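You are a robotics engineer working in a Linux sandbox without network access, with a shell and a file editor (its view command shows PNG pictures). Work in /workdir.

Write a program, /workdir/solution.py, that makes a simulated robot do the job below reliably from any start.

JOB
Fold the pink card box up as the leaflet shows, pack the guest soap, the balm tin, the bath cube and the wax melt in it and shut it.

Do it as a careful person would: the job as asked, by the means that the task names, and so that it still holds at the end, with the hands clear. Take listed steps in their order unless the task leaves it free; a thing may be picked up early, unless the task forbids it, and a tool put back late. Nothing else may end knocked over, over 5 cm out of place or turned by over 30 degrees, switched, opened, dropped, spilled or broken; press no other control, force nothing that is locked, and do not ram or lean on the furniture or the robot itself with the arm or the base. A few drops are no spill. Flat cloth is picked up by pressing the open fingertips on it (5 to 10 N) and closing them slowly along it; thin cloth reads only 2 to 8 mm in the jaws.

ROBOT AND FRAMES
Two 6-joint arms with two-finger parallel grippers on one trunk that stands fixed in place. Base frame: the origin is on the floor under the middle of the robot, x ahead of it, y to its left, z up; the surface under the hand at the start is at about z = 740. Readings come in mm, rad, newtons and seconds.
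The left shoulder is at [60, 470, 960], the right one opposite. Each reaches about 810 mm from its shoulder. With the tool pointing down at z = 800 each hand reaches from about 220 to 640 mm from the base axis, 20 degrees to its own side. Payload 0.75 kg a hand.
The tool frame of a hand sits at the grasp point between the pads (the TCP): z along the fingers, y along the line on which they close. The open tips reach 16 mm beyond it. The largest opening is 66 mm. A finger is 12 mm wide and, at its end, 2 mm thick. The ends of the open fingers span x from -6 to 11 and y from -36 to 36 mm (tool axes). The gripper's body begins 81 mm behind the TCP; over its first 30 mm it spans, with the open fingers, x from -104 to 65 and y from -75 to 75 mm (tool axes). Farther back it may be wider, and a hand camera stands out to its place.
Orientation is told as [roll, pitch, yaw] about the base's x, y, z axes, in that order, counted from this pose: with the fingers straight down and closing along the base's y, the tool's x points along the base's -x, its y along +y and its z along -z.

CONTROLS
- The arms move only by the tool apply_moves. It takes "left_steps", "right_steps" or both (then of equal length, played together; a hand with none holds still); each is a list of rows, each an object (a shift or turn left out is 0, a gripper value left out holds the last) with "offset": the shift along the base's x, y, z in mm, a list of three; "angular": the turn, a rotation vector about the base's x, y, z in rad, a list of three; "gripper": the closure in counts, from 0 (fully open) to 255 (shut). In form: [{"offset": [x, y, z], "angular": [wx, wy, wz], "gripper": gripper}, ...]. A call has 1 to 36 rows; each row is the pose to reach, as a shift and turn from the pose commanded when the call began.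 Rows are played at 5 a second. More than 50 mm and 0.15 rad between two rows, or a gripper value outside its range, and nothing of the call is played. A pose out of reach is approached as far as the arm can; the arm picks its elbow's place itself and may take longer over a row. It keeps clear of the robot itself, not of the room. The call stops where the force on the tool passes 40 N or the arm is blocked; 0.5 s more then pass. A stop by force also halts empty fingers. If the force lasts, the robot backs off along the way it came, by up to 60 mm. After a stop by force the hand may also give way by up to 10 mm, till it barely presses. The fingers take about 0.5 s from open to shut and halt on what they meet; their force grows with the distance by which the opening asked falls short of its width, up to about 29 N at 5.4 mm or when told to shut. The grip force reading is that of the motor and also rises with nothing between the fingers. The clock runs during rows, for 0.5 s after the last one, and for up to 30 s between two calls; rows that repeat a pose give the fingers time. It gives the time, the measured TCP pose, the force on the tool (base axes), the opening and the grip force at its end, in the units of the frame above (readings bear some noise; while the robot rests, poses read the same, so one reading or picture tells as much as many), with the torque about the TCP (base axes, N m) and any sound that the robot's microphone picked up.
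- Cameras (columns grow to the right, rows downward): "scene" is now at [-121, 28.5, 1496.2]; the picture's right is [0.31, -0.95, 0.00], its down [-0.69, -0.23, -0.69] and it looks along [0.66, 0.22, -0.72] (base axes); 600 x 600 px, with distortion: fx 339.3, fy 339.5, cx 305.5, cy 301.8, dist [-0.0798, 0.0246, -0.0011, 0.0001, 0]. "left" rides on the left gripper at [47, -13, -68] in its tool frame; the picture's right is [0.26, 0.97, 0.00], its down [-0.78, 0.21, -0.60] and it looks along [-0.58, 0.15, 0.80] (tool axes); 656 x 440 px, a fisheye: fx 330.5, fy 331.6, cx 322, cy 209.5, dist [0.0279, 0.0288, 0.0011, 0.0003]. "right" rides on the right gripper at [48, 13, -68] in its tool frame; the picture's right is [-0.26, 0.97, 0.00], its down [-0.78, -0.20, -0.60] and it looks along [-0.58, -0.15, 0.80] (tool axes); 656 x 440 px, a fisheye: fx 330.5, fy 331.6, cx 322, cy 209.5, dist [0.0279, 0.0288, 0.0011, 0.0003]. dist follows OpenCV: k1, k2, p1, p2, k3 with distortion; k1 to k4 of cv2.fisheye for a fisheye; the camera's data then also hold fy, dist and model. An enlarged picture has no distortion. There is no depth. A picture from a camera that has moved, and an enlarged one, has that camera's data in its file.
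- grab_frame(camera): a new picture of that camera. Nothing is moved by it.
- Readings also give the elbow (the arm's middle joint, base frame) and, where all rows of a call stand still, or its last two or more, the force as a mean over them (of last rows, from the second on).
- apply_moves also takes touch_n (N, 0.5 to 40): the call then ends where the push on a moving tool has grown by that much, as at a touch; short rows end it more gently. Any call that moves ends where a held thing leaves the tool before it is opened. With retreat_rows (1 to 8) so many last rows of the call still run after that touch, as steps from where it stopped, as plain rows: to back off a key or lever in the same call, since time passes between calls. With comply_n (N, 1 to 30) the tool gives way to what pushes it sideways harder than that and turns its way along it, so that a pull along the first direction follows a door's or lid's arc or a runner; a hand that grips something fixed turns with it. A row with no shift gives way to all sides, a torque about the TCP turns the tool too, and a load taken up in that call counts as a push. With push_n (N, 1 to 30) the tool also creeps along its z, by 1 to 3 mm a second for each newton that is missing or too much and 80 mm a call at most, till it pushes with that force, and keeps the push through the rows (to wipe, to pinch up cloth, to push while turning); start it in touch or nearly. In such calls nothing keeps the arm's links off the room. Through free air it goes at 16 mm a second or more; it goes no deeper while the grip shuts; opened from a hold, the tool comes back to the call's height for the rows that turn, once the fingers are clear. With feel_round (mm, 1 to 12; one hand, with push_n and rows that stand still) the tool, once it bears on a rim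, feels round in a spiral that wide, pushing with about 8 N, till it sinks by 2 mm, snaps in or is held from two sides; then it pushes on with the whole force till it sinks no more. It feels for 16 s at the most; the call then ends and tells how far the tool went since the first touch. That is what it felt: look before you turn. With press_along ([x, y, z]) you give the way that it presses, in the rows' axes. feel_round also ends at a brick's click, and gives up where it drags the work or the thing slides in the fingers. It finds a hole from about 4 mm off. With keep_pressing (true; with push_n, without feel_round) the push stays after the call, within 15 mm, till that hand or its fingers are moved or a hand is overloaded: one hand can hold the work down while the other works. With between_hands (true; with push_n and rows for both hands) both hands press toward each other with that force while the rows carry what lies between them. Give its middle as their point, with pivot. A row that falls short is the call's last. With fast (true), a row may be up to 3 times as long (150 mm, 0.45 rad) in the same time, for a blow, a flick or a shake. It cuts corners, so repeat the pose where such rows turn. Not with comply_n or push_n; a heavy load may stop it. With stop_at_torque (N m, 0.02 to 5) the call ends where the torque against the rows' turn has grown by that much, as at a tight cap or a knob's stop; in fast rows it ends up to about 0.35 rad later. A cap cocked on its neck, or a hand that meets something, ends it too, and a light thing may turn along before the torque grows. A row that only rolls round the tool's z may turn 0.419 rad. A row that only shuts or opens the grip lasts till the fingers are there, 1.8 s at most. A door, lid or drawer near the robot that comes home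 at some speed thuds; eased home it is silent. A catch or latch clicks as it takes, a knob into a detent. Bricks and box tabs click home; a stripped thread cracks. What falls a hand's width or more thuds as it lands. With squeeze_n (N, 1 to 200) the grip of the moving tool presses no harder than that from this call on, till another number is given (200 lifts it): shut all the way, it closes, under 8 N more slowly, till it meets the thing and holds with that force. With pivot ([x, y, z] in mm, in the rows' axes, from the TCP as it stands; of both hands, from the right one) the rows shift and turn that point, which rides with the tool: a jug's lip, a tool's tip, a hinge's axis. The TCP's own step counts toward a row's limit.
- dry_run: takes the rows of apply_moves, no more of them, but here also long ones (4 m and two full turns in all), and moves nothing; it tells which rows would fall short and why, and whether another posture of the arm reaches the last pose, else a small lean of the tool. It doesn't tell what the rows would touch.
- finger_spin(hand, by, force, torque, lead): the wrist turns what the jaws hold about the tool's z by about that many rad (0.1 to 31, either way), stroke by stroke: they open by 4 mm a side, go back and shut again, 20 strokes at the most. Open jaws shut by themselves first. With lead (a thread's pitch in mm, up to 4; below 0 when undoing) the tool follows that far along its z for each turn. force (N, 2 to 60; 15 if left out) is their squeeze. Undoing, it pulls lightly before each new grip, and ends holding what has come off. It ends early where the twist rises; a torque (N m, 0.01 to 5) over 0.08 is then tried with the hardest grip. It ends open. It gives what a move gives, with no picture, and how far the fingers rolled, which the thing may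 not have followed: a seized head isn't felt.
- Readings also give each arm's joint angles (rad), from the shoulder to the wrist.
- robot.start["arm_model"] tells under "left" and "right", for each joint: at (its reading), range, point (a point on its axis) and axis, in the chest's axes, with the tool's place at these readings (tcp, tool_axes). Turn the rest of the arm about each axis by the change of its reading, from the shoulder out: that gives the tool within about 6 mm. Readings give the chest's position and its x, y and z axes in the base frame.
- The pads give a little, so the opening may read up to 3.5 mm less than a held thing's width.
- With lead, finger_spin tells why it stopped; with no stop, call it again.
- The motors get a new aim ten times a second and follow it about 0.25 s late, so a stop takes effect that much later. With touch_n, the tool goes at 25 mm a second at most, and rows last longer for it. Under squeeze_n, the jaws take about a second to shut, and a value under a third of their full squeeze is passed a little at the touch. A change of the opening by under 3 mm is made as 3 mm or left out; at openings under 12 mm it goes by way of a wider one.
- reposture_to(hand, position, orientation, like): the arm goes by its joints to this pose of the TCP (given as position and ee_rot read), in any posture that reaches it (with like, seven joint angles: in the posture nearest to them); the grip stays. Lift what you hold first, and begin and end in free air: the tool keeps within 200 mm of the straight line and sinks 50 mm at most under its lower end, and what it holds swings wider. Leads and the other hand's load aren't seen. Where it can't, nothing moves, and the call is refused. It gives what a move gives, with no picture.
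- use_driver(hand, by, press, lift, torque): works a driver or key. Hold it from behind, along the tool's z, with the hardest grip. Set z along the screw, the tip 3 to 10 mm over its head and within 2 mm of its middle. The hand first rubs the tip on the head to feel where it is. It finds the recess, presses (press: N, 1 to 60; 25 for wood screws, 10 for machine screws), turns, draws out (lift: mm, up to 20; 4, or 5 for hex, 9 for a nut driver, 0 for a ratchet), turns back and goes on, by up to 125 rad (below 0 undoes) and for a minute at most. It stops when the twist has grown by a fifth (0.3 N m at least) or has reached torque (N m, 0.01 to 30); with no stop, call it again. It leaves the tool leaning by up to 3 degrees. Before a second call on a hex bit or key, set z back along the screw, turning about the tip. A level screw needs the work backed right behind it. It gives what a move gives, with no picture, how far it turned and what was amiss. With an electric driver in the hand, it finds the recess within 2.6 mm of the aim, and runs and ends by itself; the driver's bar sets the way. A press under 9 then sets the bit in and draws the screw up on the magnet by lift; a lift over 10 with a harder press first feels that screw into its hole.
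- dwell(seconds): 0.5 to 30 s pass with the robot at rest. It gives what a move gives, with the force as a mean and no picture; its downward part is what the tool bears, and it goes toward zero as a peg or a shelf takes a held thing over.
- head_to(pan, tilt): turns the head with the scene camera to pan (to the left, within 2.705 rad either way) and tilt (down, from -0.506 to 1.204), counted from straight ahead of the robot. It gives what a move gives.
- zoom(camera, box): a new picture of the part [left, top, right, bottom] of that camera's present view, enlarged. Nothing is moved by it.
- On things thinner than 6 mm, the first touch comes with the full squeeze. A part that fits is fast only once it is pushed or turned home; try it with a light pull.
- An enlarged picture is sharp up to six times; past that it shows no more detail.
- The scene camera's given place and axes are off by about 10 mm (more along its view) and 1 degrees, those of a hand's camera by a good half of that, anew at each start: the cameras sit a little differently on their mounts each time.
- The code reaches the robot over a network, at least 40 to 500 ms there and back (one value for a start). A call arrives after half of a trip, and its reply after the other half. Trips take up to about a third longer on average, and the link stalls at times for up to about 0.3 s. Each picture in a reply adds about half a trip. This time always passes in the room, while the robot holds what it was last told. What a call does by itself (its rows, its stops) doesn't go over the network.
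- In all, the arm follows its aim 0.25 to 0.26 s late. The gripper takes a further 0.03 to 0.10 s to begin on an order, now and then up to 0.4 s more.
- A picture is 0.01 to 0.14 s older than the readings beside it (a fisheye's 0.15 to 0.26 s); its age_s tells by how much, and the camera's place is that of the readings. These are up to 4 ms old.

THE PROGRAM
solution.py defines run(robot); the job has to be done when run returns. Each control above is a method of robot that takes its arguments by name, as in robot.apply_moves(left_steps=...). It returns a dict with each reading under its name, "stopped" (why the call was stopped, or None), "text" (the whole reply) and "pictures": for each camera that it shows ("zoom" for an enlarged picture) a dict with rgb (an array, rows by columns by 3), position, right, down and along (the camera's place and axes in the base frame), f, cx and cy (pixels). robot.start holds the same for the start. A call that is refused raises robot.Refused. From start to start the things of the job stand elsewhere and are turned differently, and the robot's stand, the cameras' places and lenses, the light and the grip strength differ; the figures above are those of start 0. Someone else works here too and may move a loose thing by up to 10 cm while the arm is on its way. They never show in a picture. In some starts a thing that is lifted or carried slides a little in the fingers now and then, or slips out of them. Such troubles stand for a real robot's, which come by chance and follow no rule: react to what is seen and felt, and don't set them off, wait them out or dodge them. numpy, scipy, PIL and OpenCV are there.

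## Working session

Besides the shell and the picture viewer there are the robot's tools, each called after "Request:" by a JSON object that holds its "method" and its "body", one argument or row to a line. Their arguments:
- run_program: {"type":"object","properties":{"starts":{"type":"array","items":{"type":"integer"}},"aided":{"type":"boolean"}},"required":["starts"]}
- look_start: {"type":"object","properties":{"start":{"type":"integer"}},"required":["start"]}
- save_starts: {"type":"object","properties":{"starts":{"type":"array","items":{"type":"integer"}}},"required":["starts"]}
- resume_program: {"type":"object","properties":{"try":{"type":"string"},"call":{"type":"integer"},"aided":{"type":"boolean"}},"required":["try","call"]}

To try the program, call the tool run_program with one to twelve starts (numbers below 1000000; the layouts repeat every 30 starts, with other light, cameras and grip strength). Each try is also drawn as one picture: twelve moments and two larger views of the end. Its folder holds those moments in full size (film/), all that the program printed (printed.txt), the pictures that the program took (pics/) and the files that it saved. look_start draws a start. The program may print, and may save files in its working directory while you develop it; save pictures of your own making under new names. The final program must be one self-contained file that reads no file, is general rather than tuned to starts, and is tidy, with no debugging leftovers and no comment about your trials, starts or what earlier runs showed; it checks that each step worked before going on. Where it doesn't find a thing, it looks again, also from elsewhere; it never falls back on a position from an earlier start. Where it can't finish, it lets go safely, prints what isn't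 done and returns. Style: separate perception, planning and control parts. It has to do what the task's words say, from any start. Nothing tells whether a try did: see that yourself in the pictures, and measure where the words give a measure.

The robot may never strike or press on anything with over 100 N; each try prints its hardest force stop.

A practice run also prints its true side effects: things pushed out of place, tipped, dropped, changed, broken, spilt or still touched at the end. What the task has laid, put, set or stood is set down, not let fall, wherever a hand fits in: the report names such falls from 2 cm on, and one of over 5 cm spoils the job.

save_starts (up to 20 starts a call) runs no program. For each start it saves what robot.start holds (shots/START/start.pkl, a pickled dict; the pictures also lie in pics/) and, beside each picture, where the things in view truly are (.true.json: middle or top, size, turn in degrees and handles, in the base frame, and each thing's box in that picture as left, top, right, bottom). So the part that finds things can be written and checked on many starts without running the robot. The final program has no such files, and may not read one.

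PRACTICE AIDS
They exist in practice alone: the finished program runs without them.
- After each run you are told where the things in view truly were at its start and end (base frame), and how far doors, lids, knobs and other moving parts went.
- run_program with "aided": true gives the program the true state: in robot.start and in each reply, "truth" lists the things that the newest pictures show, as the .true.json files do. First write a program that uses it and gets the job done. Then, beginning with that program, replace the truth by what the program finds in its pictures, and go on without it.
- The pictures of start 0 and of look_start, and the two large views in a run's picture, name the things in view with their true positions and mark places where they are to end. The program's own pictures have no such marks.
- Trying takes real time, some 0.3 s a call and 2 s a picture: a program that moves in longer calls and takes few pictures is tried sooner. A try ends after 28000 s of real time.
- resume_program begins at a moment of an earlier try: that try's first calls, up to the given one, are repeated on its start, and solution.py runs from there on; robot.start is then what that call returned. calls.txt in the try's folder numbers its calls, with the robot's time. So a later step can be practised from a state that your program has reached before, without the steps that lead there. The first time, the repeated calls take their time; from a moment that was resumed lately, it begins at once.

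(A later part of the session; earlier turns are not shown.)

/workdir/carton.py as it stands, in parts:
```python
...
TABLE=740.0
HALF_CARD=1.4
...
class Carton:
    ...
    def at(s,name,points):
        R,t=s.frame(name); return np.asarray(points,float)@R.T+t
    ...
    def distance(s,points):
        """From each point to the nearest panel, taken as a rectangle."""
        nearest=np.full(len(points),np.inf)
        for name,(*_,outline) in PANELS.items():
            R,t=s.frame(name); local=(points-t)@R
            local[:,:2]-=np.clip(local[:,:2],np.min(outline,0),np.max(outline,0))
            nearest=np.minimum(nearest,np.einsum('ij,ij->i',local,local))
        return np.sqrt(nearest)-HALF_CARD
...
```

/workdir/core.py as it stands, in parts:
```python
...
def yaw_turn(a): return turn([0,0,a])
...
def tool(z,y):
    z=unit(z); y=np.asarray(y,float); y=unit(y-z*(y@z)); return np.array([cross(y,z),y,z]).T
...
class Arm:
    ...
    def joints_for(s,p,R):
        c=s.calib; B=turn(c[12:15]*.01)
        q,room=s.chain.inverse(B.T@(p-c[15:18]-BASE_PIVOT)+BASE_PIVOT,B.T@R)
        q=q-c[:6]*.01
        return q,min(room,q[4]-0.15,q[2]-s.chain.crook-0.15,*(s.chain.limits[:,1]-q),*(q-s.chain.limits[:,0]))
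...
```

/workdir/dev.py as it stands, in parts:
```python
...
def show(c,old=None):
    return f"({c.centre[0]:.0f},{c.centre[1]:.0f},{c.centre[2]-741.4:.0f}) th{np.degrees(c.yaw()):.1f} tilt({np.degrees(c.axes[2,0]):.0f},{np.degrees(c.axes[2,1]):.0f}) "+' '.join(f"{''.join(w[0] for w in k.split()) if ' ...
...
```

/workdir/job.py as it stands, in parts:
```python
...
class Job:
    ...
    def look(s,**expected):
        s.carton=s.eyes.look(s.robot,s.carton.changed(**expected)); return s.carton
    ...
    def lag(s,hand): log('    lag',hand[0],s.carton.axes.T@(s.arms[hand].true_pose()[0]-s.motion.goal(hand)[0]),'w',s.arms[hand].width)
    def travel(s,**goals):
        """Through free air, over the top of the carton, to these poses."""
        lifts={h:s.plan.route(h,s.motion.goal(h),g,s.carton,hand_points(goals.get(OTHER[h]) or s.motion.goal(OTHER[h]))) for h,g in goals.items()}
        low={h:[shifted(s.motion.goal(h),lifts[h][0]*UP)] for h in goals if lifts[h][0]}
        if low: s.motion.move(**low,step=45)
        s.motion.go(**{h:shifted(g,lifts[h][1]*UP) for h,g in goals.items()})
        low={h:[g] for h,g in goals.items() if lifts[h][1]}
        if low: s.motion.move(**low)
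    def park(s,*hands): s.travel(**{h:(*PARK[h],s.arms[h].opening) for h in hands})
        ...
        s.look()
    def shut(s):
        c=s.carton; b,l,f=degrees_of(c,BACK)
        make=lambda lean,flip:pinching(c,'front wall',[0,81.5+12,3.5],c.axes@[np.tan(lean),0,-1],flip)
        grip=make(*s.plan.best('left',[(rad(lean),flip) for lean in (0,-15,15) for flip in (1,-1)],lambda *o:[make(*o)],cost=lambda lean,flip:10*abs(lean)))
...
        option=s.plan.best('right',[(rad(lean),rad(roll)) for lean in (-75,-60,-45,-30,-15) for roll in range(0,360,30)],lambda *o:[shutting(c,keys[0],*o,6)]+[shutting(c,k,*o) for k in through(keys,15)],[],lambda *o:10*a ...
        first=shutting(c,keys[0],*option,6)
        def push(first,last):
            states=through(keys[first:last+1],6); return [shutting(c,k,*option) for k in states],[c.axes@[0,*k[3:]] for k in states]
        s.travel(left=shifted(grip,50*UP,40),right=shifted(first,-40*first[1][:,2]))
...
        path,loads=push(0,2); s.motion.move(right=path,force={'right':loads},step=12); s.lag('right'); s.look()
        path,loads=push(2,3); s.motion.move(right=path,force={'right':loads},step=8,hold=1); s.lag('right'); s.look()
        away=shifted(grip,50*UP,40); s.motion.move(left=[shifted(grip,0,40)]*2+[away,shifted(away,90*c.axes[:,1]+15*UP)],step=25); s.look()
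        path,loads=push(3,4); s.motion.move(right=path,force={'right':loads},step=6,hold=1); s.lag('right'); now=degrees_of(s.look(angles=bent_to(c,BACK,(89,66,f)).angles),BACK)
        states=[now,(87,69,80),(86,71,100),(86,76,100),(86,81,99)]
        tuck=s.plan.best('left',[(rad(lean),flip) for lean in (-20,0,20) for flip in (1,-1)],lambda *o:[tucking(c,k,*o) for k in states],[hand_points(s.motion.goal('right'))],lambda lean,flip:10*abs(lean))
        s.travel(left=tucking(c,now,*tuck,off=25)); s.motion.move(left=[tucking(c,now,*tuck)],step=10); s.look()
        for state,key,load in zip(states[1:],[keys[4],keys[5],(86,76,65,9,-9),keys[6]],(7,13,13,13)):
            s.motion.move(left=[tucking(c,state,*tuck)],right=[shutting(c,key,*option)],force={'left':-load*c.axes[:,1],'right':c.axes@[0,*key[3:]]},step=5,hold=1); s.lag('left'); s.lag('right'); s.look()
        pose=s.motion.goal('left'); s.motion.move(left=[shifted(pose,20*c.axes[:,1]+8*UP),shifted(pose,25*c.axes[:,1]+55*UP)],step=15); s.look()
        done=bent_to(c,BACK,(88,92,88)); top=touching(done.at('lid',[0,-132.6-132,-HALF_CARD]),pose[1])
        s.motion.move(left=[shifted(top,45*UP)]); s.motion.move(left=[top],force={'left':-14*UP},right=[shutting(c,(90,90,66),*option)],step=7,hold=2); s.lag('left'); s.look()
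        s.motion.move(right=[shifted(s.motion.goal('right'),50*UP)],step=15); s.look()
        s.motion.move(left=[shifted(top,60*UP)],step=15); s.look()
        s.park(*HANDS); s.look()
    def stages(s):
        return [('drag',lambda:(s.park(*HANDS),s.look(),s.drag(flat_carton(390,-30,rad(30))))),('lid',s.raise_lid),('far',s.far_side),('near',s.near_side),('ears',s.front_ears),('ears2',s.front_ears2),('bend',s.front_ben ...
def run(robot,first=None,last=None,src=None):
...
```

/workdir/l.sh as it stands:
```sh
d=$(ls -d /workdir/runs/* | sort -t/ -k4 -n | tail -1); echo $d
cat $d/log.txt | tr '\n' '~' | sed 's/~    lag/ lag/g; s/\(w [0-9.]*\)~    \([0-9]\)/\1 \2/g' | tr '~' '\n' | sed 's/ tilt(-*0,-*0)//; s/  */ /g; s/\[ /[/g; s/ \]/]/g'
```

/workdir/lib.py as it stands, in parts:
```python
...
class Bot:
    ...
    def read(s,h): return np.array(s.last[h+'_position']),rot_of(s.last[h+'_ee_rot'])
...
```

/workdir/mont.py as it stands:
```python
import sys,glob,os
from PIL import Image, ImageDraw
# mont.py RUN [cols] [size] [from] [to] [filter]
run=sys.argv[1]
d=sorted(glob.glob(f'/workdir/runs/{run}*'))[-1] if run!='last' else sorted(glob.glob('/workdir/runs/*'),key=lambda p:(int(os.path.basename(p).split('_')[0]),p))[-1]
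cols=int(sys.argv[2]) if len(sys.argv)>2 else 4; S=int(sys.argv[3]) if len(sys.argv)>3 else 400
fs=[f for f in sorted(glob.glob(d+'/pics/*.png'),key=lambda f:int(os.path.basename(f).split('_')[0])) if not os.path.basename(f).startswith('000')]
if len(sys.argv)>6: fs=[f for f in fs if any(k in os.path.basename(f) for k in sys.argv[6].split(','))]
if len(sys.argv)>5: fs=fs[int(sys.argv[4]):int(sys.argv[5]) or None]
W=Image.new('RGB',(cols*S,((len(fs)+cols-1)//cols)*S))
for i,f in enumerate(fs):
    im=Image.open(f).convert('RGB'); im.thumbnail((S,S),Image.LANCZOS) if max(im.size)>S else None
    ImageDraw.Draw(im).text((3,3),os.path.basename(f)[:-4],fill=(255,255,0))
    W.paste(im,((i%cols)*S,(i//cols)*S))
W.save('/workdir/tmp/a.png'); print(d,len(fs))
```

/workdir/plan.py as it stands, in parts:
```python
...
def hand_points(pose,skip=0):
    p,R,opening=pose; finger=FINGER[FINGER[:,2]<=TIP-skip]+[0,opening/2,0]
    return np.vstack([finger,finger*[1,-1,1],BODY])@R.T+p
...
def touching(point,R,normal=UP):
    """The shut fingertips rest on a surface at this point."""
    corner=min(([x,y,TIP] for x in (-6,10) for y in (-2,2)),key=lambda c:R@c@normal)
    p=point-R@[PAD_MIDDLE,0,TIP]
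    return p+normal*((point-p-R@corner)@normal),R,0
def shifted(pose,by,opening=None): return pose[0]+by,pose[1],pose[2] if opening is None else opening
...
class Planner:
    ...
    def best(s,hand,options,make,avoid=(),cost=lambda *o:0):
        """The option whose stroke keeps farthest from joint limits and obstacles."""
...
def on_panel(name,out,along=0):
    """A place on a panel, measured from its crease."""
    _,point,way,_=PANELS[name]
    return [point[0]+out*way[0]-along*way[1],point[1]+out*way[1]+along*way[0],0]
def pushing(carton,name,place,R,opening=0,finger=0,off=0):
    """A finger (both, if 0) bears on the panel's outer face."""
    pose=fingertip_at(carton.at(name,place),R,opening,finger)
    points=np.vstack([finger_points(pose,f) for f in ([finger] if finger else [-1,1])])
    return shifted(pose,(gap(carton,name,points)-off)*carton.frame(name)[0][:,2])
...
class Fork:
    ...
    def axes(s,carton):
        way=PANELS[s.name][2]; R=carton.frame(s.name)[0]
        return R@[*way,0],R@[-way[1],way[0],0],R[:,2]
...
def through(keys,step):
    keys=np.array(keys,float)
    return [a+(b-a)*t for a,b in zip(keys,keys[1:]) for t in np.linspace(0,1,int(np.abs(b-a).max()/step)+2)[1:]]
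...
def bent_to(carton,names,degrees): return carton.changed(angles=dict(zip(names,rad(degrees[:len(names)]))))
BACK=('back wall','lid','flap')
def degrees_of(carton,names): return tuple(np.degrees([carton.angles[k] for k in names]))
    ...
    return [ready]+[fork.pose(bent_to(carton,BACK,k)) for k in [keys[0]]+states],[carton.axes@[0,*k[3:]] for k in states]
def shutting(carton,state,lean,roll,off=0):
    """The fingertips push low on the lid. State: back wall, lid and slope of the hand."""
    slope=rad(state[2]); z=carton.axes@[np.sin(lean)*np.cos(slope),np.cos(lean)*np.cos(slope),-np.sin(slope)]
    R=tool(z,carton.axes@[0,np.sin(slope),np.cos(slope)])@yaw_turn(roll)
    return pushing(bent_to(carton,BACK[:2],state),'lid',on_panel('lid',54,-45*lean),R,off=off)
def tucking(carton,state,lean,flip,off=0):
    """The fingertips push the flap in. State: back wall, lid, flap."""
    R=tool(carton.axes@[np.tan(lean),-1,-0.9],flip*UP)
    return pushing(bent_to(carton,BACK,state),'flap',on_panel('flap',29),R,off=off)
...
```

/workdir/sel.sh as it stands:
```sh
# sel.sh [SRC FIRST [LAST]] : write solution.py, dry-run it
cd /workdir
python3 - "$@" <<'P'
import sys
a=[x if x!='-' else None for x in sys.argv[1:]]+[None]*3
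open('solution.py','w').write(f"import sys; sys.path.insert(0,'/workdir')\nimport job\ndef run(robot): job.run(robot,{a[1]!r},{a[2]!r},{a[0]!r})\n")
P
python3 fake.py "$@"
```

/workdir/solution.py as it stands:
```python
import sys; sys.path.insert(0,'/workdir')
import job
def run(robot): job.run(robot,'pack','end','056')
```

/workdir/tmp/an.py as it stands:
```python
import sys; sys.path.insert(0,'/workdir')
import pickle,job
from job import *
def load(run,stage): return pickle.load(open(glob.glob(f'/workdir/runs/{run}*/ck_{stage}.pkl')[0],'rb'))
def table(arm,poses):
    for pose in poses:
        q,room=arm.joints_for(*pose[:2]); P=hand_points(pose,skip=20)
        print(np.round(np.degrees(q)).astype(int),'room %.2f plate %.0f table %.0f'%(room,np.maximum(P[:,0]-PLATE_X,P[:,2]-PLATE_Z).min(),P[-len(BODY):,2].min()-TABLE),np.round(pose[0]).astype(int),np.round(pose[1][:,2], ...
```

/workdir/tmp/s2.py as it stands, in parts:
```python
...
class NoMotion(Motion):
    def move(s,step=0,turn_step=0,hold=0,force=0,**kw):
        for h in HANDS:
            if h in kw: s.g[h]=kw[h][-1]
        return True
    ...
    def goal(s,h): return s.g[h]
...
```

Request:
{"method": "resume_program", "body": {
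  "try": "056_start0",
  "call": 287,
  "aided": true
}}

```text
start 0: the program crashed; ended at 574 s after 18 calls; force stops 0; side effects: none; picture: runs/057_start0/film.png
truly, at the start (base frame, mm): pink card box middle [493.0, -20.0, 741.0], turned -171.0 degrees; guest soap middle [393.0, 302.0, 757.0], turned -89.0 degrees; pink card box inside top [493.0, -22.0, 743.0], turned -171.0 degrees; balm tin middle [460.0, 276.0, 755.0], turned -93.0 degrees; bath cube middle [528.0, 303.0, 758.0], turned -100.0 degrees; wax melt middle [594.0, 279.0, 755.0], turned -87.0 degrees; pink card box right side middle [372.0, -40.0, 741.0], turned to 0.0 degrees (shut 90.0, open 0.0); pink card box right front ear middle [355.0, 67.0, 741.0], turned to -0.0 degrees (shut 90.0, open 0.0); pink card box right back ear middle [390.0, -145.0, 741.0], turned to 0.0 degrees (shut 90.0, open 0.0); pink card box front wall middle [476.0, 86.0, 741.0], turned to -0.0 degrees (shut 90.0, open 0.0); pink card box back wall middle [510.0, -126.0, 741.0], turned to -0.0 degrees (shut 90.0, open 0.0); pink card box wall top middle [471.0, 114.0, 741.0], turned to -0.0 degrees (shut 90.0, open 0.0); treat tray middle [492.0, 281.0, 745.0], turned -93.0 degrees; pink card box inner wall middle [467.0, 142.0, 741.0], turned to -0.0 degrees (shut 90.0, open 0.0); pink card box right lid wing middle [417.0, -248.0, 741.0], turned to 0.0 degrees (shut 90.0, open 0.0); pink card box lid middle [527.0, -227.0, 741.0], turned to 0.0 degrees (shut 90.0, open 0.0)
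truly, at the end (base frame, mm): pink card box middle [401.0, 0.0, 741.0], turned 161.0 degrees; guest soap middle [393.0, 302.0, 757.0], turned -89.0 degrees; pink card box inside top [401.0, -2.0, 743.0], turned 161.0 degrees; balm tin middle [460.0, 276.0, 755.0], turned -93.0 degrees; bath cube middle [528.0, 303.0, 758.0], turned -100.0 degrees; wax melt middle [594.0, 279.0, 755.0], turned -87.0 degrees; pink card box left back ear middle [440.0, -100.0, 768.0], turned to 81.6 degrees (shut 90.0, open 0.0); pink card box wall top middle [426.0, 74.0, 793.0], turned to 81.2 degrees (shut 90.0, open 0.0); pink card box back wall middle [367.0, -102.0, 744.0], turned to 5.2 degrees (shut 90.0, open 0.0); pink card box left side middle [493.0, -31.0, 767.0], turned to 88.8 degrees (shut 90.0, open 0.0); pink card box right back ear middle [310.0, -56.0, 768.0], turned to 82.2 degrees (shut 90.0, open 0.0); pink card box front wall middle [427.0, 77.0, 767.0], turned to 89.5 degrees (shut 90.0, open 0.0); pink card box inner wall middle [425.0, 70.0, 768.0], turned to 97.9 degrees (shut 90.0, open 0.0); pink card box left front ear middle [490.0, 52.0, 768.0], turned to 89.6 degrees (shut 90.0, open 0.0); pink card box right side middle [309.0, 30.0, 767.0], turned to 88.8 degrees (shut 90.0, open 0.0); pink card box right front ear middle [362.0, 95.0, 768.0], turned to 89.6 degrees (shut 90.0, open 0.0)
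truly, parts that move: pink card box right side turns from 90 (shut) to 0 (open) degrees: 0 at the start, 0 to 89.6 on the way, 88.8 at the end; pink card box right front ear turns from 90 (shut) to 0 (open) degrees: -0 at the start, -0 to 89.6 on the way, 89.6 at the end; pink card box right back ear turns from 90 (shut) to 0 (open) degrees: 0 at the start, 0 to 85.2 on the way, 82.2 at the end; pink card box front wall turns from 90 (shut) to 0 (open) degrees: -0 at the start, -0 to 89.9 on the way, 89.5 at the end; pink card box back wall turns from 90 (shut) to 0 (open) degrees: -0 at the start, -0 to 42.9 on the way, 5.2 at the end; pink card box wall top turns from 90 (shut) to 0 (open) degrees: -0 at the start, -0 to 81.9 on the way, 81.2 at the end; pink card box inner wall turns from 90 (shut) to 0 (open) degrees: -0 at the start, -0 to 98.9 on the way, 97.9 at the end; pink card box right lid wing turns from 90 (shut) to 0 (open) degrees: 0 at the start, -0.4 to 163.2 on the way, 85.4 at the end
Traceback (most recent call last):
  File "solution.py", line 3, in run
    def run(robot): job.run(robot,'pack','end','056')
                    ~~~~~~~^^^^^^^^^^^^^^^^^^^^^^^^^^
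  File "/workdir/job.py", line 252, in run
    f()
    ~^^
  File "/workdir/job.py", line 226, in shut
    tuck=s.plan.best('left',[(rad(lean),flip) for lean in (-20,0,20) for flip in (1,-1)],lambda *o:[tucking(c,k,*o) for k in states],[hand_points(s.motion.goal('right'))],lambda lean,flip:10*abs(lean))
  File "/workdir/plan.py", line 62, in best
    if top+cost(*chosen)<-3: raise Unreachable(hand)
                             ^^^^^^^^^^^^^^^^^^^^^^^
core.Unreachable: left
```

```bash
cd /workdir; sh l.sh; python3 mont.py last 4 400
```

```text
/workdir/runs/057_start0
== pack at call 287
 289 (410,-5,0) th-20.1 lid=15
 292 (408,-2,0) th-20.0 lid=14
== shut at call 292
 plan left [0.0, 1.0] margin 30
 plan right [-0.26, 4.71] margin 22 lag l [-2.6 6.6 -9.] w 8.0 lag r [-2.3 2.5 1.6] w 0.0 299 (406,11,0) th-18.5 wt=82 bw=4 fbe=82 lag r [-4.1 -0.3 -6.7] w 0.0 301 (406,11,0) th-18.6 tilt(0,0) 
 303 (401,-0,0) th-18.5 wt=81 iw=98 bw=5 lag r [-4.8 -2.4 -10.7] w 0.0 305 (401,-0,0) th-18.5 tilt(0,0) lid=66
 plan left [0.35, -1.0] margin -4
/workdir/runs/057_start0 7
```

View /workdir/tmp/a.png

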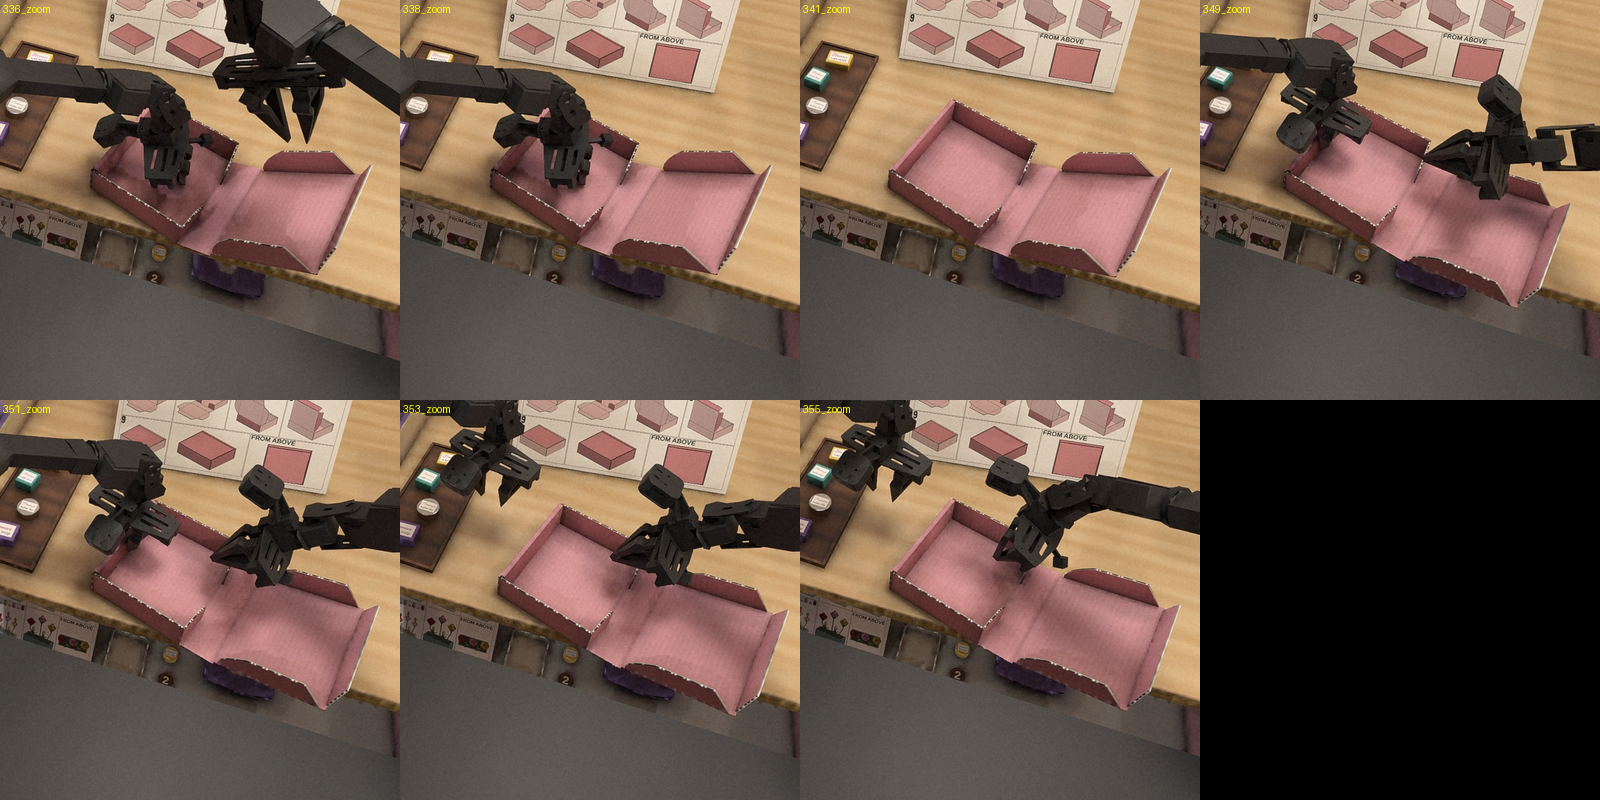

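```bash
cd /workdir; python3 - <<'E'
s=open('plan.py').read()
s=s.replace("on_panel('lid',54,-45*lean),R,off=off)","on_panel('lid',72,-45*lean),R,off=off)")
open('plan.py','w').write(s)
s=open('job.py').read()
s=s.replace("keys=[(b,l,24,0,0),(b+10,l+14,26,5,1),(75,38,34,5,-1),(89,45,45,6,-6),(89,66,62,5,-9),(87,70,64,9,-9),(86,81,66,9,-9)]","keys=[(b,l,20,0,0),(45,42,26,4,1),(75,46,36,5,-1),(89,47,45,6,-4),(89,64,58,4,-6),(87,68,60,8,-6),(86,81,62,8,-6)]")
s=s.replace("right=shifted(first,-40*first[1][:,2]))","right=shifted(first,-115*first[1][:,2]))")
s=s.replace("s.motion.move(left=[shifted(grip,0,40),grip],right=[first],step=15,hold=2); s.motion.move(left=[grip],force={'left':-8*UP}); s.lag('left')","s.motion.move(left=[shifted(grip,0,40),grip],right=[shifted(first,-50*first[1][:,2]),first],step=20,hold=2); s.motion.move(left=[grip],force={'left':-5*UP}); s.lag('left'); s.look()")
s=s.replace("[0,81.5+12,3.5]","[0,81.5+16,3.5]")
s=s.replace("[(rad(lean),flip) for lean in (-20,0,20) for flip in (1,-1)],lambda *o:[tucking(c,k,*o) for k in states],[hand_points(s.motion.goal('right'))]","[(rad(lean),flip) for lean in (-20,0,20,40) for flip in (1,-1)],lambda *o:[tucking(c,k,*o) for k in states],[hand_points(s.motion.goal('right'))]")
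open('job.py','w').write(s)
E
sh sel.sh 056 shut end 2>&1 | cut -c1-200
cat > tmp/d1.py <<'E'
import sys; sys.path.insert(0,'/workdir/tmp')
from an import *
s=load('056','shut')
c=s.carton; print(show(c)); b,l,f=degrees_of(c,BACK)
for lean in (-45,-30,-15):
  out=[]
  for roll in range(0,360,30):
    p=shutting(c,(b,l,20),rad(lean),rad(roll),6); P=hand_points(p,30)
    out.append('%d/%d/%d'%(c.distance(P).min(),P[:,2].min()-TABLE,100*s.arms['right'].joints_for(*p[:2])[1]))
  print(lean,*out)
for lean in (0,20):
  for flip in (1,-1): table(s.arms['left'],[tucking(c,k,rad(lean),flip) for k in [(89,64,50),(86,71,100),(86,81,99)]])
E
python3 tmp/d1.py; sh sel.sh 056 pack end >/dev/null 2>&1
```

```text
== shut at call 323
  plan left [0.0, 1.0] margin 30
  plan right [-0.26, 4.71] margin 30
  plan left [0.0, 1.0] margin 30
  !! room left 0.1 [ 27.7  32.5  78.4  52.8  70.8 164.4]
== end at call 361
fake done
(408,-3,0) th-19.9 tilt(0,0) fw=90 wt=81 iw=98 bw=25 lid=14 flap=50 fs=89 ffe=90 fbe=82 fw=91 ns=89 nfe=90 nbe=83 nw=86
-45 0/4/40 3/-10/40 0/-33/39 0/-29/40 -1/-11/40 0/0/40 0/5/41 0/13/20 3/6/12 5/9/40 4/12/39 0/-1/39
-30 -1/9/50 0/-1/49 0/-27/49 -1/-23/50 0/-12/50 1/5/49 0/11/51 0/15/41 3/11/-8 5/15/45 4/18/49 4/4/49
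-15 -1/15/58 0/7/56 0/-21/56 -1/-18/58 0/-13/56 0/9/56 0/16/58 1/14/56 2/15/16 5/19/19 5/19/56 4/9/55
[ 29  40  82  57  64 156] room 0.24 plate 168 table 118 [438  86 863] [-0.3 -0.7 -0.7]
[ 31  43  81  59  61 154] room 0.27 plate 162 table 89 [432  70 835] [-0.3 -0.7 -0.7]
[ 31  46  81  60  59 151] room 0.33 plate 164 table 63 [434  74 809] [-0.3 -0.7 -0.7]
[ 29  40  80  56  64 -23] room 0.51 plate 216 table 118 [442  85 863] [-0.3 -0.7 -0.7]
[ 31  44  80  58  61 -25] room 0.45 plate 211 table 89 [436  69 835] [-0.3 -0.7 -0.7]
[ 30  47  80  60  60 -28] room 0.40 plate 212 table 63 [437  73 809] [-0.3 -0.7 -0.7]
[ 31  32  98  71  44 156] room 0.24 plate 138 table 115 [434  87 864] [ 0.  -0.8 -0.6]
[ 33  36  97  75  42 152] room 0.32 plate 133 table 86 [429  73 835] [ 0.  -0.8 -0.6]
[ 33  39  97  79  42 147] room 0.41 plate 134 table 59 [430  76 809] [ 0.  -0.8 -0.6]
[ 31  32  97  71  45 -23] room 0.62 plate 197 table 115 [438  87 864] [ 0.  -0.8 -0.6]
[ 33  36  96  75  42 -27] room 0.57 plate 191 table 86 [433  72 835] [ 0.  -0.8 -0.6]
[ 32  40  96  78  42 -33] room 0.53 plate 193 table 59 [434  76 809] [ 0.  -0.8 -0.6]
```

Request:
{"method": "resume_program", "body": {
  "try": "056_start0",
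  "call": 287,
  "aided": true
}}

```text
start 0: the program ran to its end; ended at 613 s after 44 calls; force stops 0; side effects: none; picture: runs/058_start0/film.png
truly, at the start (base frame, mm): pink card box middle [493.0, -20.0, 741.0], turned -171.0 degrees; guest soap middle [393.0, 302.0, 757.0], turned -89.0 degrees; pink card box inside top [493.0, -22.0, 743.0], turned -171.0 degrees; balm tin middle [460.0, 276.0, 755.0], turned -93.0 degrees; bath cube middle [528.0, 303.0, 758.0], turned -100.0 degrees; wax melt middle [594.0, 279.0, 755.0], turned -87.0 degrees; pink card box right side middle [372.0, -40.0, 741.0], turned to 0.0 degrees (shut 90.0, open 0.0); pink card box right front ear middle [355.0, 67.0, 741.0], turned to -0.0 degrees (shut 90.0, open 0.0); pink card box right back ear middle [390.0, -145.0, 741.0], turned to 0.0 degrees (shut 90.0, open 0.0); pink card box front wall middle [476.0, 86.0, 741.0], turned to -0.0 degrees (shut 90.0, open 0.0); pink card box back wall middle [510.0, -126.0, 741.0], turned to -0.0 degrees (shut 90.0, open 0.0); pink card box wall top middle [471.0, 114.0, 741.0], turned to -0.0 degrees (shut 90.0, open 0.0); treat tray middle [492.0, 281.0, 745.0], turned -93.0 degrees; pink card box inner wall middle [467.0, 142.0, 741.0], turned to -0.0 degrees (shut 90.0, open 0.0); pink card box right lid wing middle [417.0, -248.0, 741.0], turned to 0.0 degrees (shut 90.0, open 0.0); pink card box lid middle [527.0, -227.0, 741.0], turned to 0.0 degrees (shut 90.0, open 0.0)
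truly, at the end (base frame, mm): pink card box middle [423.0, 55.0, 741.0], turned 163.0 degrees; guest soap middle [393.0, 302.0, 757.0], turned -89.0 degrees; pink card box inside top [423.0, 53.0, 743.0], turned 163.0 degrees; balm tin middle [460.0, 276.0, 755.0], turned -93.0 degrees; bath cube middle [528.0, 303.0, 758.0], turned -100.0 degrees; wax melt middle [594.0, 279.0, 755.0], turned -87.0 degrees; treat tray middle [492.0, 281.0, 745.0], turned -93.0 degrees; pink card box wall top middle [446.0, 130.0, 793.0], turned to 80.8 degrees (shut 90.0, open 0.0); pink card box front wall middle [447.0, 133.0, 767.0], turned to 89.5 degrees (shut 90.0, open 0.0); pink card box inner wall middle [445.0, 126.0, 769.0], turned to 98.3 degrees (shut 90.0, open 0.0); pink card box right side middle [331.0, 83.0, 767.0], turned to 89.1 degrees (shut 90.0, open 0.0); pink card box left front ear middle [511.0, 110.0, 767.0], turned to 89.6 degrees (shut 90.0, open 0.0); pink card box right lid wing middle [310.0, 4.0, 855.0], turned to 85.6 degrees (shut 90.0, open 0.0); pink card box lid flap middle [401.0, -17.0, 947.0], turned to 28.8 degrees (shut 90.0, open 0.0); pink card box right back ear middle [335.0, -2.0, 767.0], turned to 86.3 degrees (shut 90.0, open 0.0); pink card box lid middle [394.0, -43.0, 856.0], turned to 50.8 degrees (shut 90.0, open 0.0)
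truly, parts that move: pink card box right side turns from 90 (shut) to 0 (open) degrees: 0 at the start, 0 to 89.1 on the way, 89.1 at the end; pink card box right front ear turns from 90 (shut) to 0 (open) degrees: -0 at the start, -0 to -0 on the way, -0 at the end; pink card box right back ear turns from 90 (shut) to 0 (open) degrees: 0 at the start, 0 to 90 on the way, 86.3 at the end; pink card box front wall turns from 90 (shut) to 0 (open) degrees: -0 at the start, -0 to 89.8 on the way, 89.5 at the end; pink card box back wall turns from 90 (shut) to 0 (open) degrees: -0 at the start, -0 to 90.5 on the way, 81.6 at the end; pink card box wall top turns from 90 (shut) to 0 (open) degrees: -0 at the start, -0 to 81.2 on the way, 80.8 at the end; pink card box inner wall turns from 90 (shut) to 0 (open) degrees: -0 at the start, -0 to 99.3 on the way, 98.3 at the end; pink card box right lid wing turns from 90 (shut) to 0 (open) degrees: 0 at the start, 0 to 87.8 on the way, 85.6 at the end
```

```bash
cd /workdir; sh l.sh; python3 mont.py last 5 320 3 30
```

```text
/workdir/runs/058_start0
== pack at call 287
 289 (410,-5,0) th-20.1 lid=15
 292 (408,-2,0) th-20.0 lid=14
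== shut at call 292
 plan left [0.0, 1.0] margin 30
 plan right [-0.26, 4.71] margin 30 lag l [-0.6 0.1 1.] w 8.4 297 (408,-3,0) th-20.0 iw=99 lag r [-0.1 -0.2 0.7] w 0.0 299 (408,-3,0) th-20.1 tilt(0,0) bw=78 lid=41 fbe=89
 text: the left wrist leant on something, up to 12 N lag r [9.7 -2.7 7.] w 0.0 301 (421,7,0) th-18.8 bw=82 lid=42
 text: the left wrist leant on something, up to 13 N
 303 (419,30,0) th-15.8 iw=98 bw=80 lid=40 flap=26 nbe=89 lag r [-0. 1.1 -0.6] w 0.0 305 (419,31,0) th-16.0 tilt(0,0) bw=86 lid=48 flap=50
 plan left [0.0, -1.0] margin 30
 311 (419,31,0) th-16.2 bw=89 lid=47 flap=26 lag l [-2.1 -8.6 5.7] w 0.0 lag r [-1.1 1.5 -5.] w 0.0 313 (417,18,0) th-16.0 tilt(0,0) bw=90 lid=71 flap=28 lag l [-5.6 -15.4 7.2] w 0.0 lag r [-2.5 2.1 -3.4] w 0.0 315 (417,16,0) th-15.9 tilt(0,0) lag l [-5.9 -16.7 6.6] w 0.0 lag r [-4.5 1.3 -8.2] w 0.0 317 (416,16,0) th-16.0 tilt(0,0) lid=78 lag l [-5.7 -16.7 6.4] w 0.0 lag r [-2.9 1.6 -7.5] w 0.0 319 (417,16,0) th-16.0 tilt(0,0) lid=85
 321 (424,33,0) th-16.3 bw=87 lid=75 nw=87 lag l [-3.8 -0.9 2.] w 0.0 324 (424,33,0) th-16.3 tilt(0,0) bw=90 lid=88 flap=10
 326 (424,33,0) th-16.3 
 328 (425,34,0) th-16.3 bw=84 lid=68 flap=26
 331 (416,50,-2) th-17.3 tilt(-6,17) lid=51 flap=29 nbe=86 nw=86
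== end at call 331
/workdir/runs/058_start0 15
```

View /workdir/tmp/a.png

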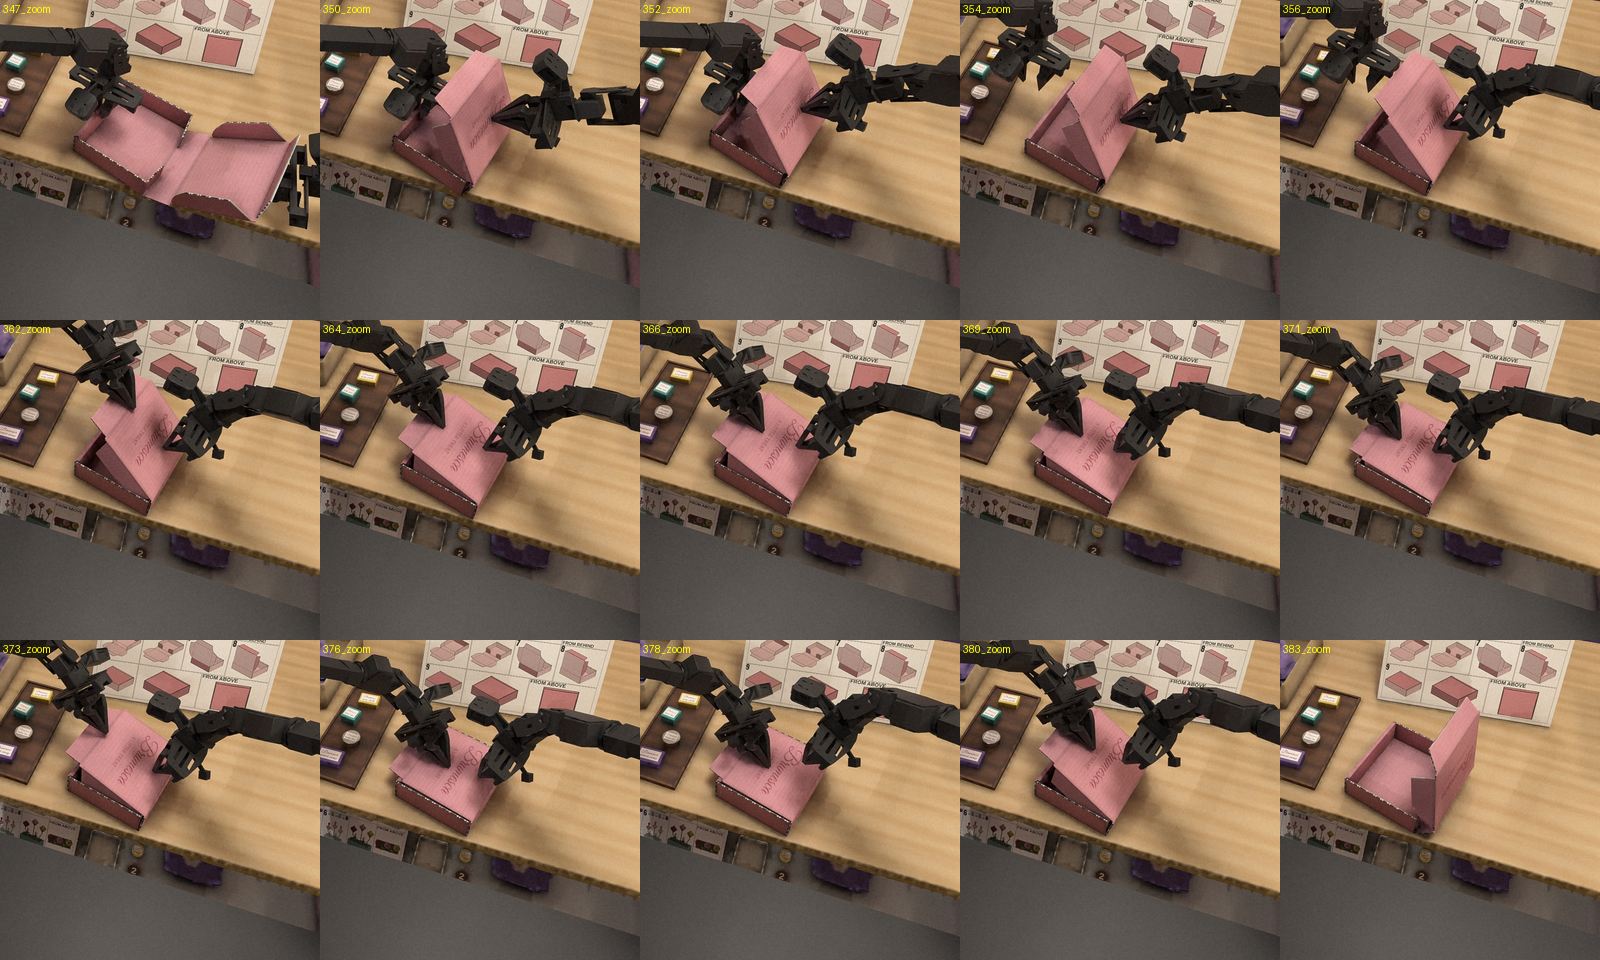

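```bash
cd /workdir; python3 - <<'E'
s=open('plan.py').read()
a=s.index('def tucking'); b=s.index('TREATS=')
s=s[:a]+'''def from_front(carton,lean,roll): return tool(carton.axes@[np.tan(lean),-1,-0.9],UP)@yaw_turn(roll)
def tucking(carton,state,R,off=0):
    """The fingertips push the flap in. State: back wall, lid, flap."""
    return pushing(bent_to(carton,BACK,state),'flap',on_panel('flap',27),R,off=off)
'''+s[b:]
open('plan.py','w').write(s)
s=open('job.py').read()
a=s.index('    def shut'); b=s.index('    def stages')
s=s[:a]+'''    def shut(s):
        c=s.carton; b,l,f=degrees_of(c,BACK); ahead=c.axes[:,1]
        stop=lambda R:touching(c.at('base',[0,78,53]),R)
        states=[(88,66,70),(88,69,88),(88,71,101),(88,77,100)]
        R=from_front(c,*s.plan.best('left',[(rad(lean),rad(roll)) for lean in (-20,0,20,40) for roll in (0,180)],lambda *o:[stop(from_front(c,*o))]+[tucking(c,k,from_front(c,*o)) for k in [(88,62,50)]+states],cost=lambda lean,roll:10*abs(lean)))
        keys=[(b,l,20,0,0),(45,38,24,4,1),(77,42,32,5,-1),(89,47,38,6,-3),(89,63,48,4,-6)]
        option=s.plan.best('right',[(rad(lean),rad(roll)) for lean in (-45,-30,-15) for roll in (240,270,300)],lambda *o:[shutting(c,keys[0],*o,6)]+[shutting(c,k,*o) for k in through(keys,15)],[],lambda *o:10*abs(o[0])-3*min(12,c.distance(hand_points(shutting(c,keys[0],*o,6),30)).min()))
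        first=shutting(c,keys[0],*option,6)
        def push(first,last):
            states=through(keys[first:last+1],6); loads=[c.axes@[0,*k[3:]] for k in states]
            s.motion.move(right=[shutting(c,k,*option) for k in states],left=[stop(R)],force={'right':loads,'left':[-18*UP-(load@ahead)*ahead for load in loads]},step=12); s.lag('left'); s.lag('right')
        s.travel(left=shifted(stop(R),25*UP),right=shifted(first,-115*first[1][:,2]))
        s.motion.move(left=[stop(R)],right=[shifted(first,-50*first[1][:,2])],step=15); s.motion.move(left=[stop(R)],right=[first],force={'left':-18*UP},step=20)
        push(0,1); s.look(); push(1,2); s.look(); push(2,4); c=s.look(); now=degrees_of(c,BACK)
        touch=tucking(c,now,R); out=shifted(stop(R),45*ahead+8*UP)
        s.motion.move(left=[out,shifted(touch,40*ahead+5*UP),shifted(touch,8*ahead+14*UP)],right=[s.motion.goal('right')],force={'right':ahead-6*UP},step=15); c=s.look(); now=degrees_of(c,BACK)
        s.motion.move(left=[tucking(c,now,R)],force={'left':-3*UP},step=7); s.lag('left')
        pose=s.motion.goal('right'); behind=pushing(bent_to(c,BACK[:1],[88]),'back wall',on_panel('back wall',38),pose[1])
        s.motion.move(right=[shifted(pose,10*UP-10*ahead),shifted(behind,45*UP-25*ahead),shifted(behind,-20*ahead),behind],step=15); s.lag('right'); s.look()
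        for state,load in zip(states,(5,10,14,14)):
            s.motion.move(left=[tucking(c,state,R)],right=[behind],force={'left':-load*ahead-3*UP,'right':load*ahead},step=5,hold=1); s.lag('left'); s.lag('right'); s.look()
        pose=s.motion.goal('left'); s.motion.move(left=[shifted(pose,12*ahead+4*UP),shifted(pose,15*ahead+45*UP)],right=[behind],force={'right':4*ahead},step=15); s.look()
        top=touching(bent_to(c,BACK,(89,91,88)).at('lid',on_panel('lid',135)),R); top=shifted(top,HALF_CARD*UP)
        s.motion.move(left=[shifted(top,45*UP)]); s.motion.move(left=[top],force={'left':-14*UP},step=9,hold=2); s.lag('left'); s.look()
        s.motion.move(right=[shifted(behind,-30*ahead+20*UP)],step=15); s.look()
        s.motion.move(left=[shifted(top,60*UP)],step=15); s.look()
        s.park(*HANDS); s.look()
'''+s[b:]
open('job.py','w').write(s)
E
sh sel.sh 056 shut end 2>&1 | cut -c1-200; sh sel.sh 056 pack end >/dev/null 2>&1
```

```text
== shut at call 323
  plan left [0.0, 0.0] margin 30
  plan right [-0.26, 4.71] margin 30
  !! room left 0.08 [ 40.3  46.2  72.2  57.8  57.1 165.3]
  !! room left 0.04 [ 41.8  46.9  70.1  57.2  56.8 167.5]
  !! room left 0.0 [ 43.2  47.7  67.8  56.5  56.6 169.9]
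  !! room left -0.04 [ 44.6  48.7  65.2  55.7  56.5 172.4]
fake done
Traceback (most recent call last):
  File "/workdir/fake.py", line 31, in <module>
    try: job.run(f,a[1],a[2],a[0])
         ~~~~~~~^^^^^^^^^^^^^^^^^^
  File "/workdir/job.py", line 253, in run
    f()
    ~^^
  File "/workdir/job.py", line 225, in shut
    s.motion.move(left=[out,shifted(touch,40*ahead+5*UP),shifted(touch,8*ahead+14*UP)],right=[s.motion.goal('right')],force={'right':ahead-6*UP},step=15); c=s.look(); now=degrees_of(c,BACK)
    ~~~~~~~~~~~~~^^^^^^^^^^^^^^^^^^^^^^^^^^^^^^^^^^^^^^^^^^^^^^^^^^^^^^^^^^^^^^^^^^^^^^^^^^^^^^^^^^^^^^^^^^^^^^^^^^^^^^^^^^^^^^^^^^^^^^^^^^^^^^^^^^^^^^^^
  File "/workdir/core.py", line 129, in move
    track[h]+=[(s.joints(h,between(prev[h],W[h],t)),prev[h][2]+(W[h][2]-prev[h][2])*t,before+(load-before)*t) for t in np.arange(1,k+1)/k]; prev[h]=W[h]
                ~~~~~~~~^^^^^^^^^^^^^^^^^^^^^^^^^^^
  File "/workdir/core.py", line 110, in joints
    if room<0: raise Unreachable(h)
               ^^^^^^^^^^^^^^^^^^^^
core.Unreachable: left
```

```bash
cd /workdir; python3 - <<'E'
s=open('job.py').read()
s=s.replace("push(2,4); c=s.look();","push(2,4); c=s.look(angles=bent_to(c,BACK[:2],(89,63)).angles);")
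s=s.replace("for k in [(88,62,50)]+states],cost=lambda lean,roll:10*abs(lean))","for k in [(88,45,50)]+states],cost=lambda lean,roll:10*abs(lean))")
open('job.py','w').write(s)
E
sh sel.sh 056 shut end 2>&1 | cut -c1-200; sh sel.sh 056 pack end >/dev/null 2>&1
```

```text
== shut at call 323
  plan left [0.0, 3.14] margin 30
  plan right [-0.26, 4.71] margin 30
== end at call 358
fake done
```

Request:
{"method": "resume_program", "body": {
  "try": "056_start0",
  "call": 287,
  "aided": true
}}

```text
start 0: the program ran to its end; ended at 592 s after 38 calls; force stops 0; side effects: none; picture: runs/059_start0/film.png
truly, at the start (base frame, mm): pink card box middle [493.0, -20.0, 741.0], turned -171.0 degrees; guest soap middle [393.0, 302.0, 757.0], turned -89.0 degrees; pink card box inside top [493.0, -22.0, 743.0], turned -171.0 degrees; balm tin middle [460.0, 276.0, 755.0], turned -93.0 degrees; bath cube middle [528.0, 303.0, 758.0], turned -100.0 degrees; wax melt middle [594.0, 279.0, 755.0], turned -87.0 degrees; pink card box right side middle [372.0, -40.0, 741.0], turned to 0.0 degrees (shut 90.0, open 0.0); pink card box right front ear middle [355.0, 67.0, 741.0], turned to -0.0 degrees (shut 90.0, open 0.0); pink card box right back ear middle [390.0, -145.0, 741.0], turned to 0.0 degrees (shut 90.0, open 0.0); pink card box front wall middle [476.0, 86.0, 741.0], turned to -0.0 degrees (shut 90.0, open 0.0); pink card box back wall middle [510.0, -126.0, 741.0], turned to -0.0 degrees (shut 90.0, open 0.0); pink card box wall top middle [471.0, 114.0, 741.0], turned to -0.0 degrees (shut 90.0, open 0.0); treat tray middle [492.0, 281.0, 745.0], turned -93.0 degrees; pink card box inner wall middle [467.0, 142.0, 741.0],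 turned to -0.0 degrees (shut 90.0, open 0.0); pink card box right lid wing middle [417.0, -248.0, 741.0], turned to 0.0 degrees (shut 90.0, open 0.0); pink card box lid middle [527.0, -227.0, 741.0], turned to 0.0 degrees (shut 90.0, open 0.0)
truly, at the end (base frame, mm): pink card box middle [422.0, 34.0, 741.0], turned 161.0 degrees; guest soap middle [393.0, 302.0, 757.0], turned -89.0 degrees; pink card box inside top [421.0, 32.0, 743.0], turned 161.0 degrees; balm tin middle [460.0, 276.0, 755.0], turned -93.0 degrees; bath cube middle [528.0, 303.0, 758.0], turned -100.0 degrees; wax melt middle [594.0, 279.0, 755.0], turned -87.0 degrees; treat tray middle [492.0, 281.0, 745.0], turned -93.0 degrees; pink card box wall top middle [447.0, 108.0, 793.0], turned to 81.7 degrees (shut 90.0, open 0.0); pink card box front wall middle [448.0, 111.0, 767.0], turned to 89.5 degrees (shut 90.0, open 0.0); pink card box inner wall middle [446.0, 104.0, 768.0], turned to 97.4 degrees (shut 90.0, open 0.0); pink card box right side middle [330.0, 65.0, 767.0], turned to 88.8 degrees (shut 90.0, open 0.0); pink card box left front ear middle [511.0, 86.0, 768.0], turned to 89.6 degrees (shut 90.0, open 0.0); pink card box right lid wing middle [299.0, -34.0, 861.0], turned to 85.5 degrees (shut 90.0, open 0.0); pink card box lid middle [382.0, -83.0, 856.0], turned to 36.2 degrees (shut 90.0, open 0.0); pink card box lid flap middle [384.0, -76.0, 947.0], turned to 50.4 degrees (shut 90.0, open 0.0); pink card box right back ear middle [331.0, -20.0, 768.0], turned to 85.9 degrees (shut 90.0, open 0.0)
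truly, parts that move: pink card box right side turns from 90 (shut) to 0 (open) degrees: 0 at the start, 0 to 88.8 on the way, 88.8 at the end; pink card box right front ear turns from 90 (shut) to 0 (open) degrees: -0 at the start, -0 to -0 on the way, -0 at the end; pink card box right back ear turns from 90 (shut) to 0 (open) degrees: 0 at the start, 0 to 89.8 on the way, 85.9 at the end; pink card box front wall turns from 90 (shut) to 0 (open) degrees: -0 at the start, -0 to 90.3 on the way, 89.5 at the end; pink card box back wall turns from 90 (shut) to 0 (open) degrees: -0 at the start, -0 to 90.5 on the way, 48.2 at the end; pink card box wall top turns from 90 (shut) to 0 (open) degrees: -0 at the start, -0 to 81.7 on the way, 81.7 at the end; pink card box inner wall turns from 90 (shut) to 0 (open) degrees: -0 at the start, -0 to 98.3 on the way, 97.4 at the end; pink card box right lid wing turns from 90 (shut) to 0 (open) degrees: 0 at the start, 0 to 87 on the way, 85.5 at the end
```

```bash
cd /workdir; sh l.sh; python3 mont.py last 5 320 3 30
```

```text
/workdir/runs/059_start0
== pack at call 287
 289 (410,-5,0) th-20.1 lid=15
 292 (408,-2,0) th-20.0 
== shut at call 292
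 plan left [0.0, 3.14] margin 30
 plan right [-0.26, 4.71] margin 30 lag l [0.1 -1.9 -0.6] w 0.0 lag r [0.1 2.5 1.2] w 0.0 297 (408,-2,0) th-20.1 wt=82 iw=98 bw=52 lid=27 fbe=86 lag l [0.1 -2.2 -0.6] w 0.0 lag r [1.3 1.4 0.6] w 0.0 299 (408,-2,0) th-20.0 tilt(0,0) bw=77 lid=42 fbe=89 lag l [0.2 -2.3 -0.7] w 0.0 lag r [-0.1 0.3 -3.8] w 0.0 301 (408,-2,0) th-20.0 tilt(0,0) bw=90 lid=64 fbe=90
 303 (408,-1,0) th-19.8 fw=90 lid=64 flap=49 nw=87 lag l [-1.4 2.5 -3.4] w 0.0 lag r [-1.1 -0.1 -0.8] w 0.0 306 (408,-1,0) th-19.7 tilt(0,0) lid=65 flap=52 ffe=90 nbe=90 lag l [-0.7 0.9 -2.5] w 0.0 lag r [-0.2 2.7 1.] w 0.0 308 (409,-2,0) th-20.3 tilt(0,0) bw=89 lid=64 flap=74 lag l [0.7 -1.4 1.1] w 0.0 lag r [0.9 3.8 1.5] w 0.0 310 (420,27,1) th-19.3 tilt(0,-0) bw=56 lid=36 fbe=87 nbe=87 nw=86 lag l [-7.7 -16.2 1.6] w 0.0 lag r [-0. 10. 5.8] w 0.0 312 (421,33,0) th-19.0 tilt(0,0) bw=54 lag l [-5.8 -15.7 2.7] w 0.0 lag r [-0. 10.3 6.] w 0.0 314 (421,33,0) th-18.9 tilt(0,0) 
 316 (422,34,0) th-19.0 bw=53 lag l [-10.4 4.2 -20.9] w 0.0 319 (422,34,0) th-19.0 tilt(0,0) 
 321 (422,34,0) th-19.0 bw=48
 323 (422,34,0) th-18.9 
 325 (422,34,0) th-18.8 flap=50
== end at call 325
/workdir/runs/059_start0 14
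```

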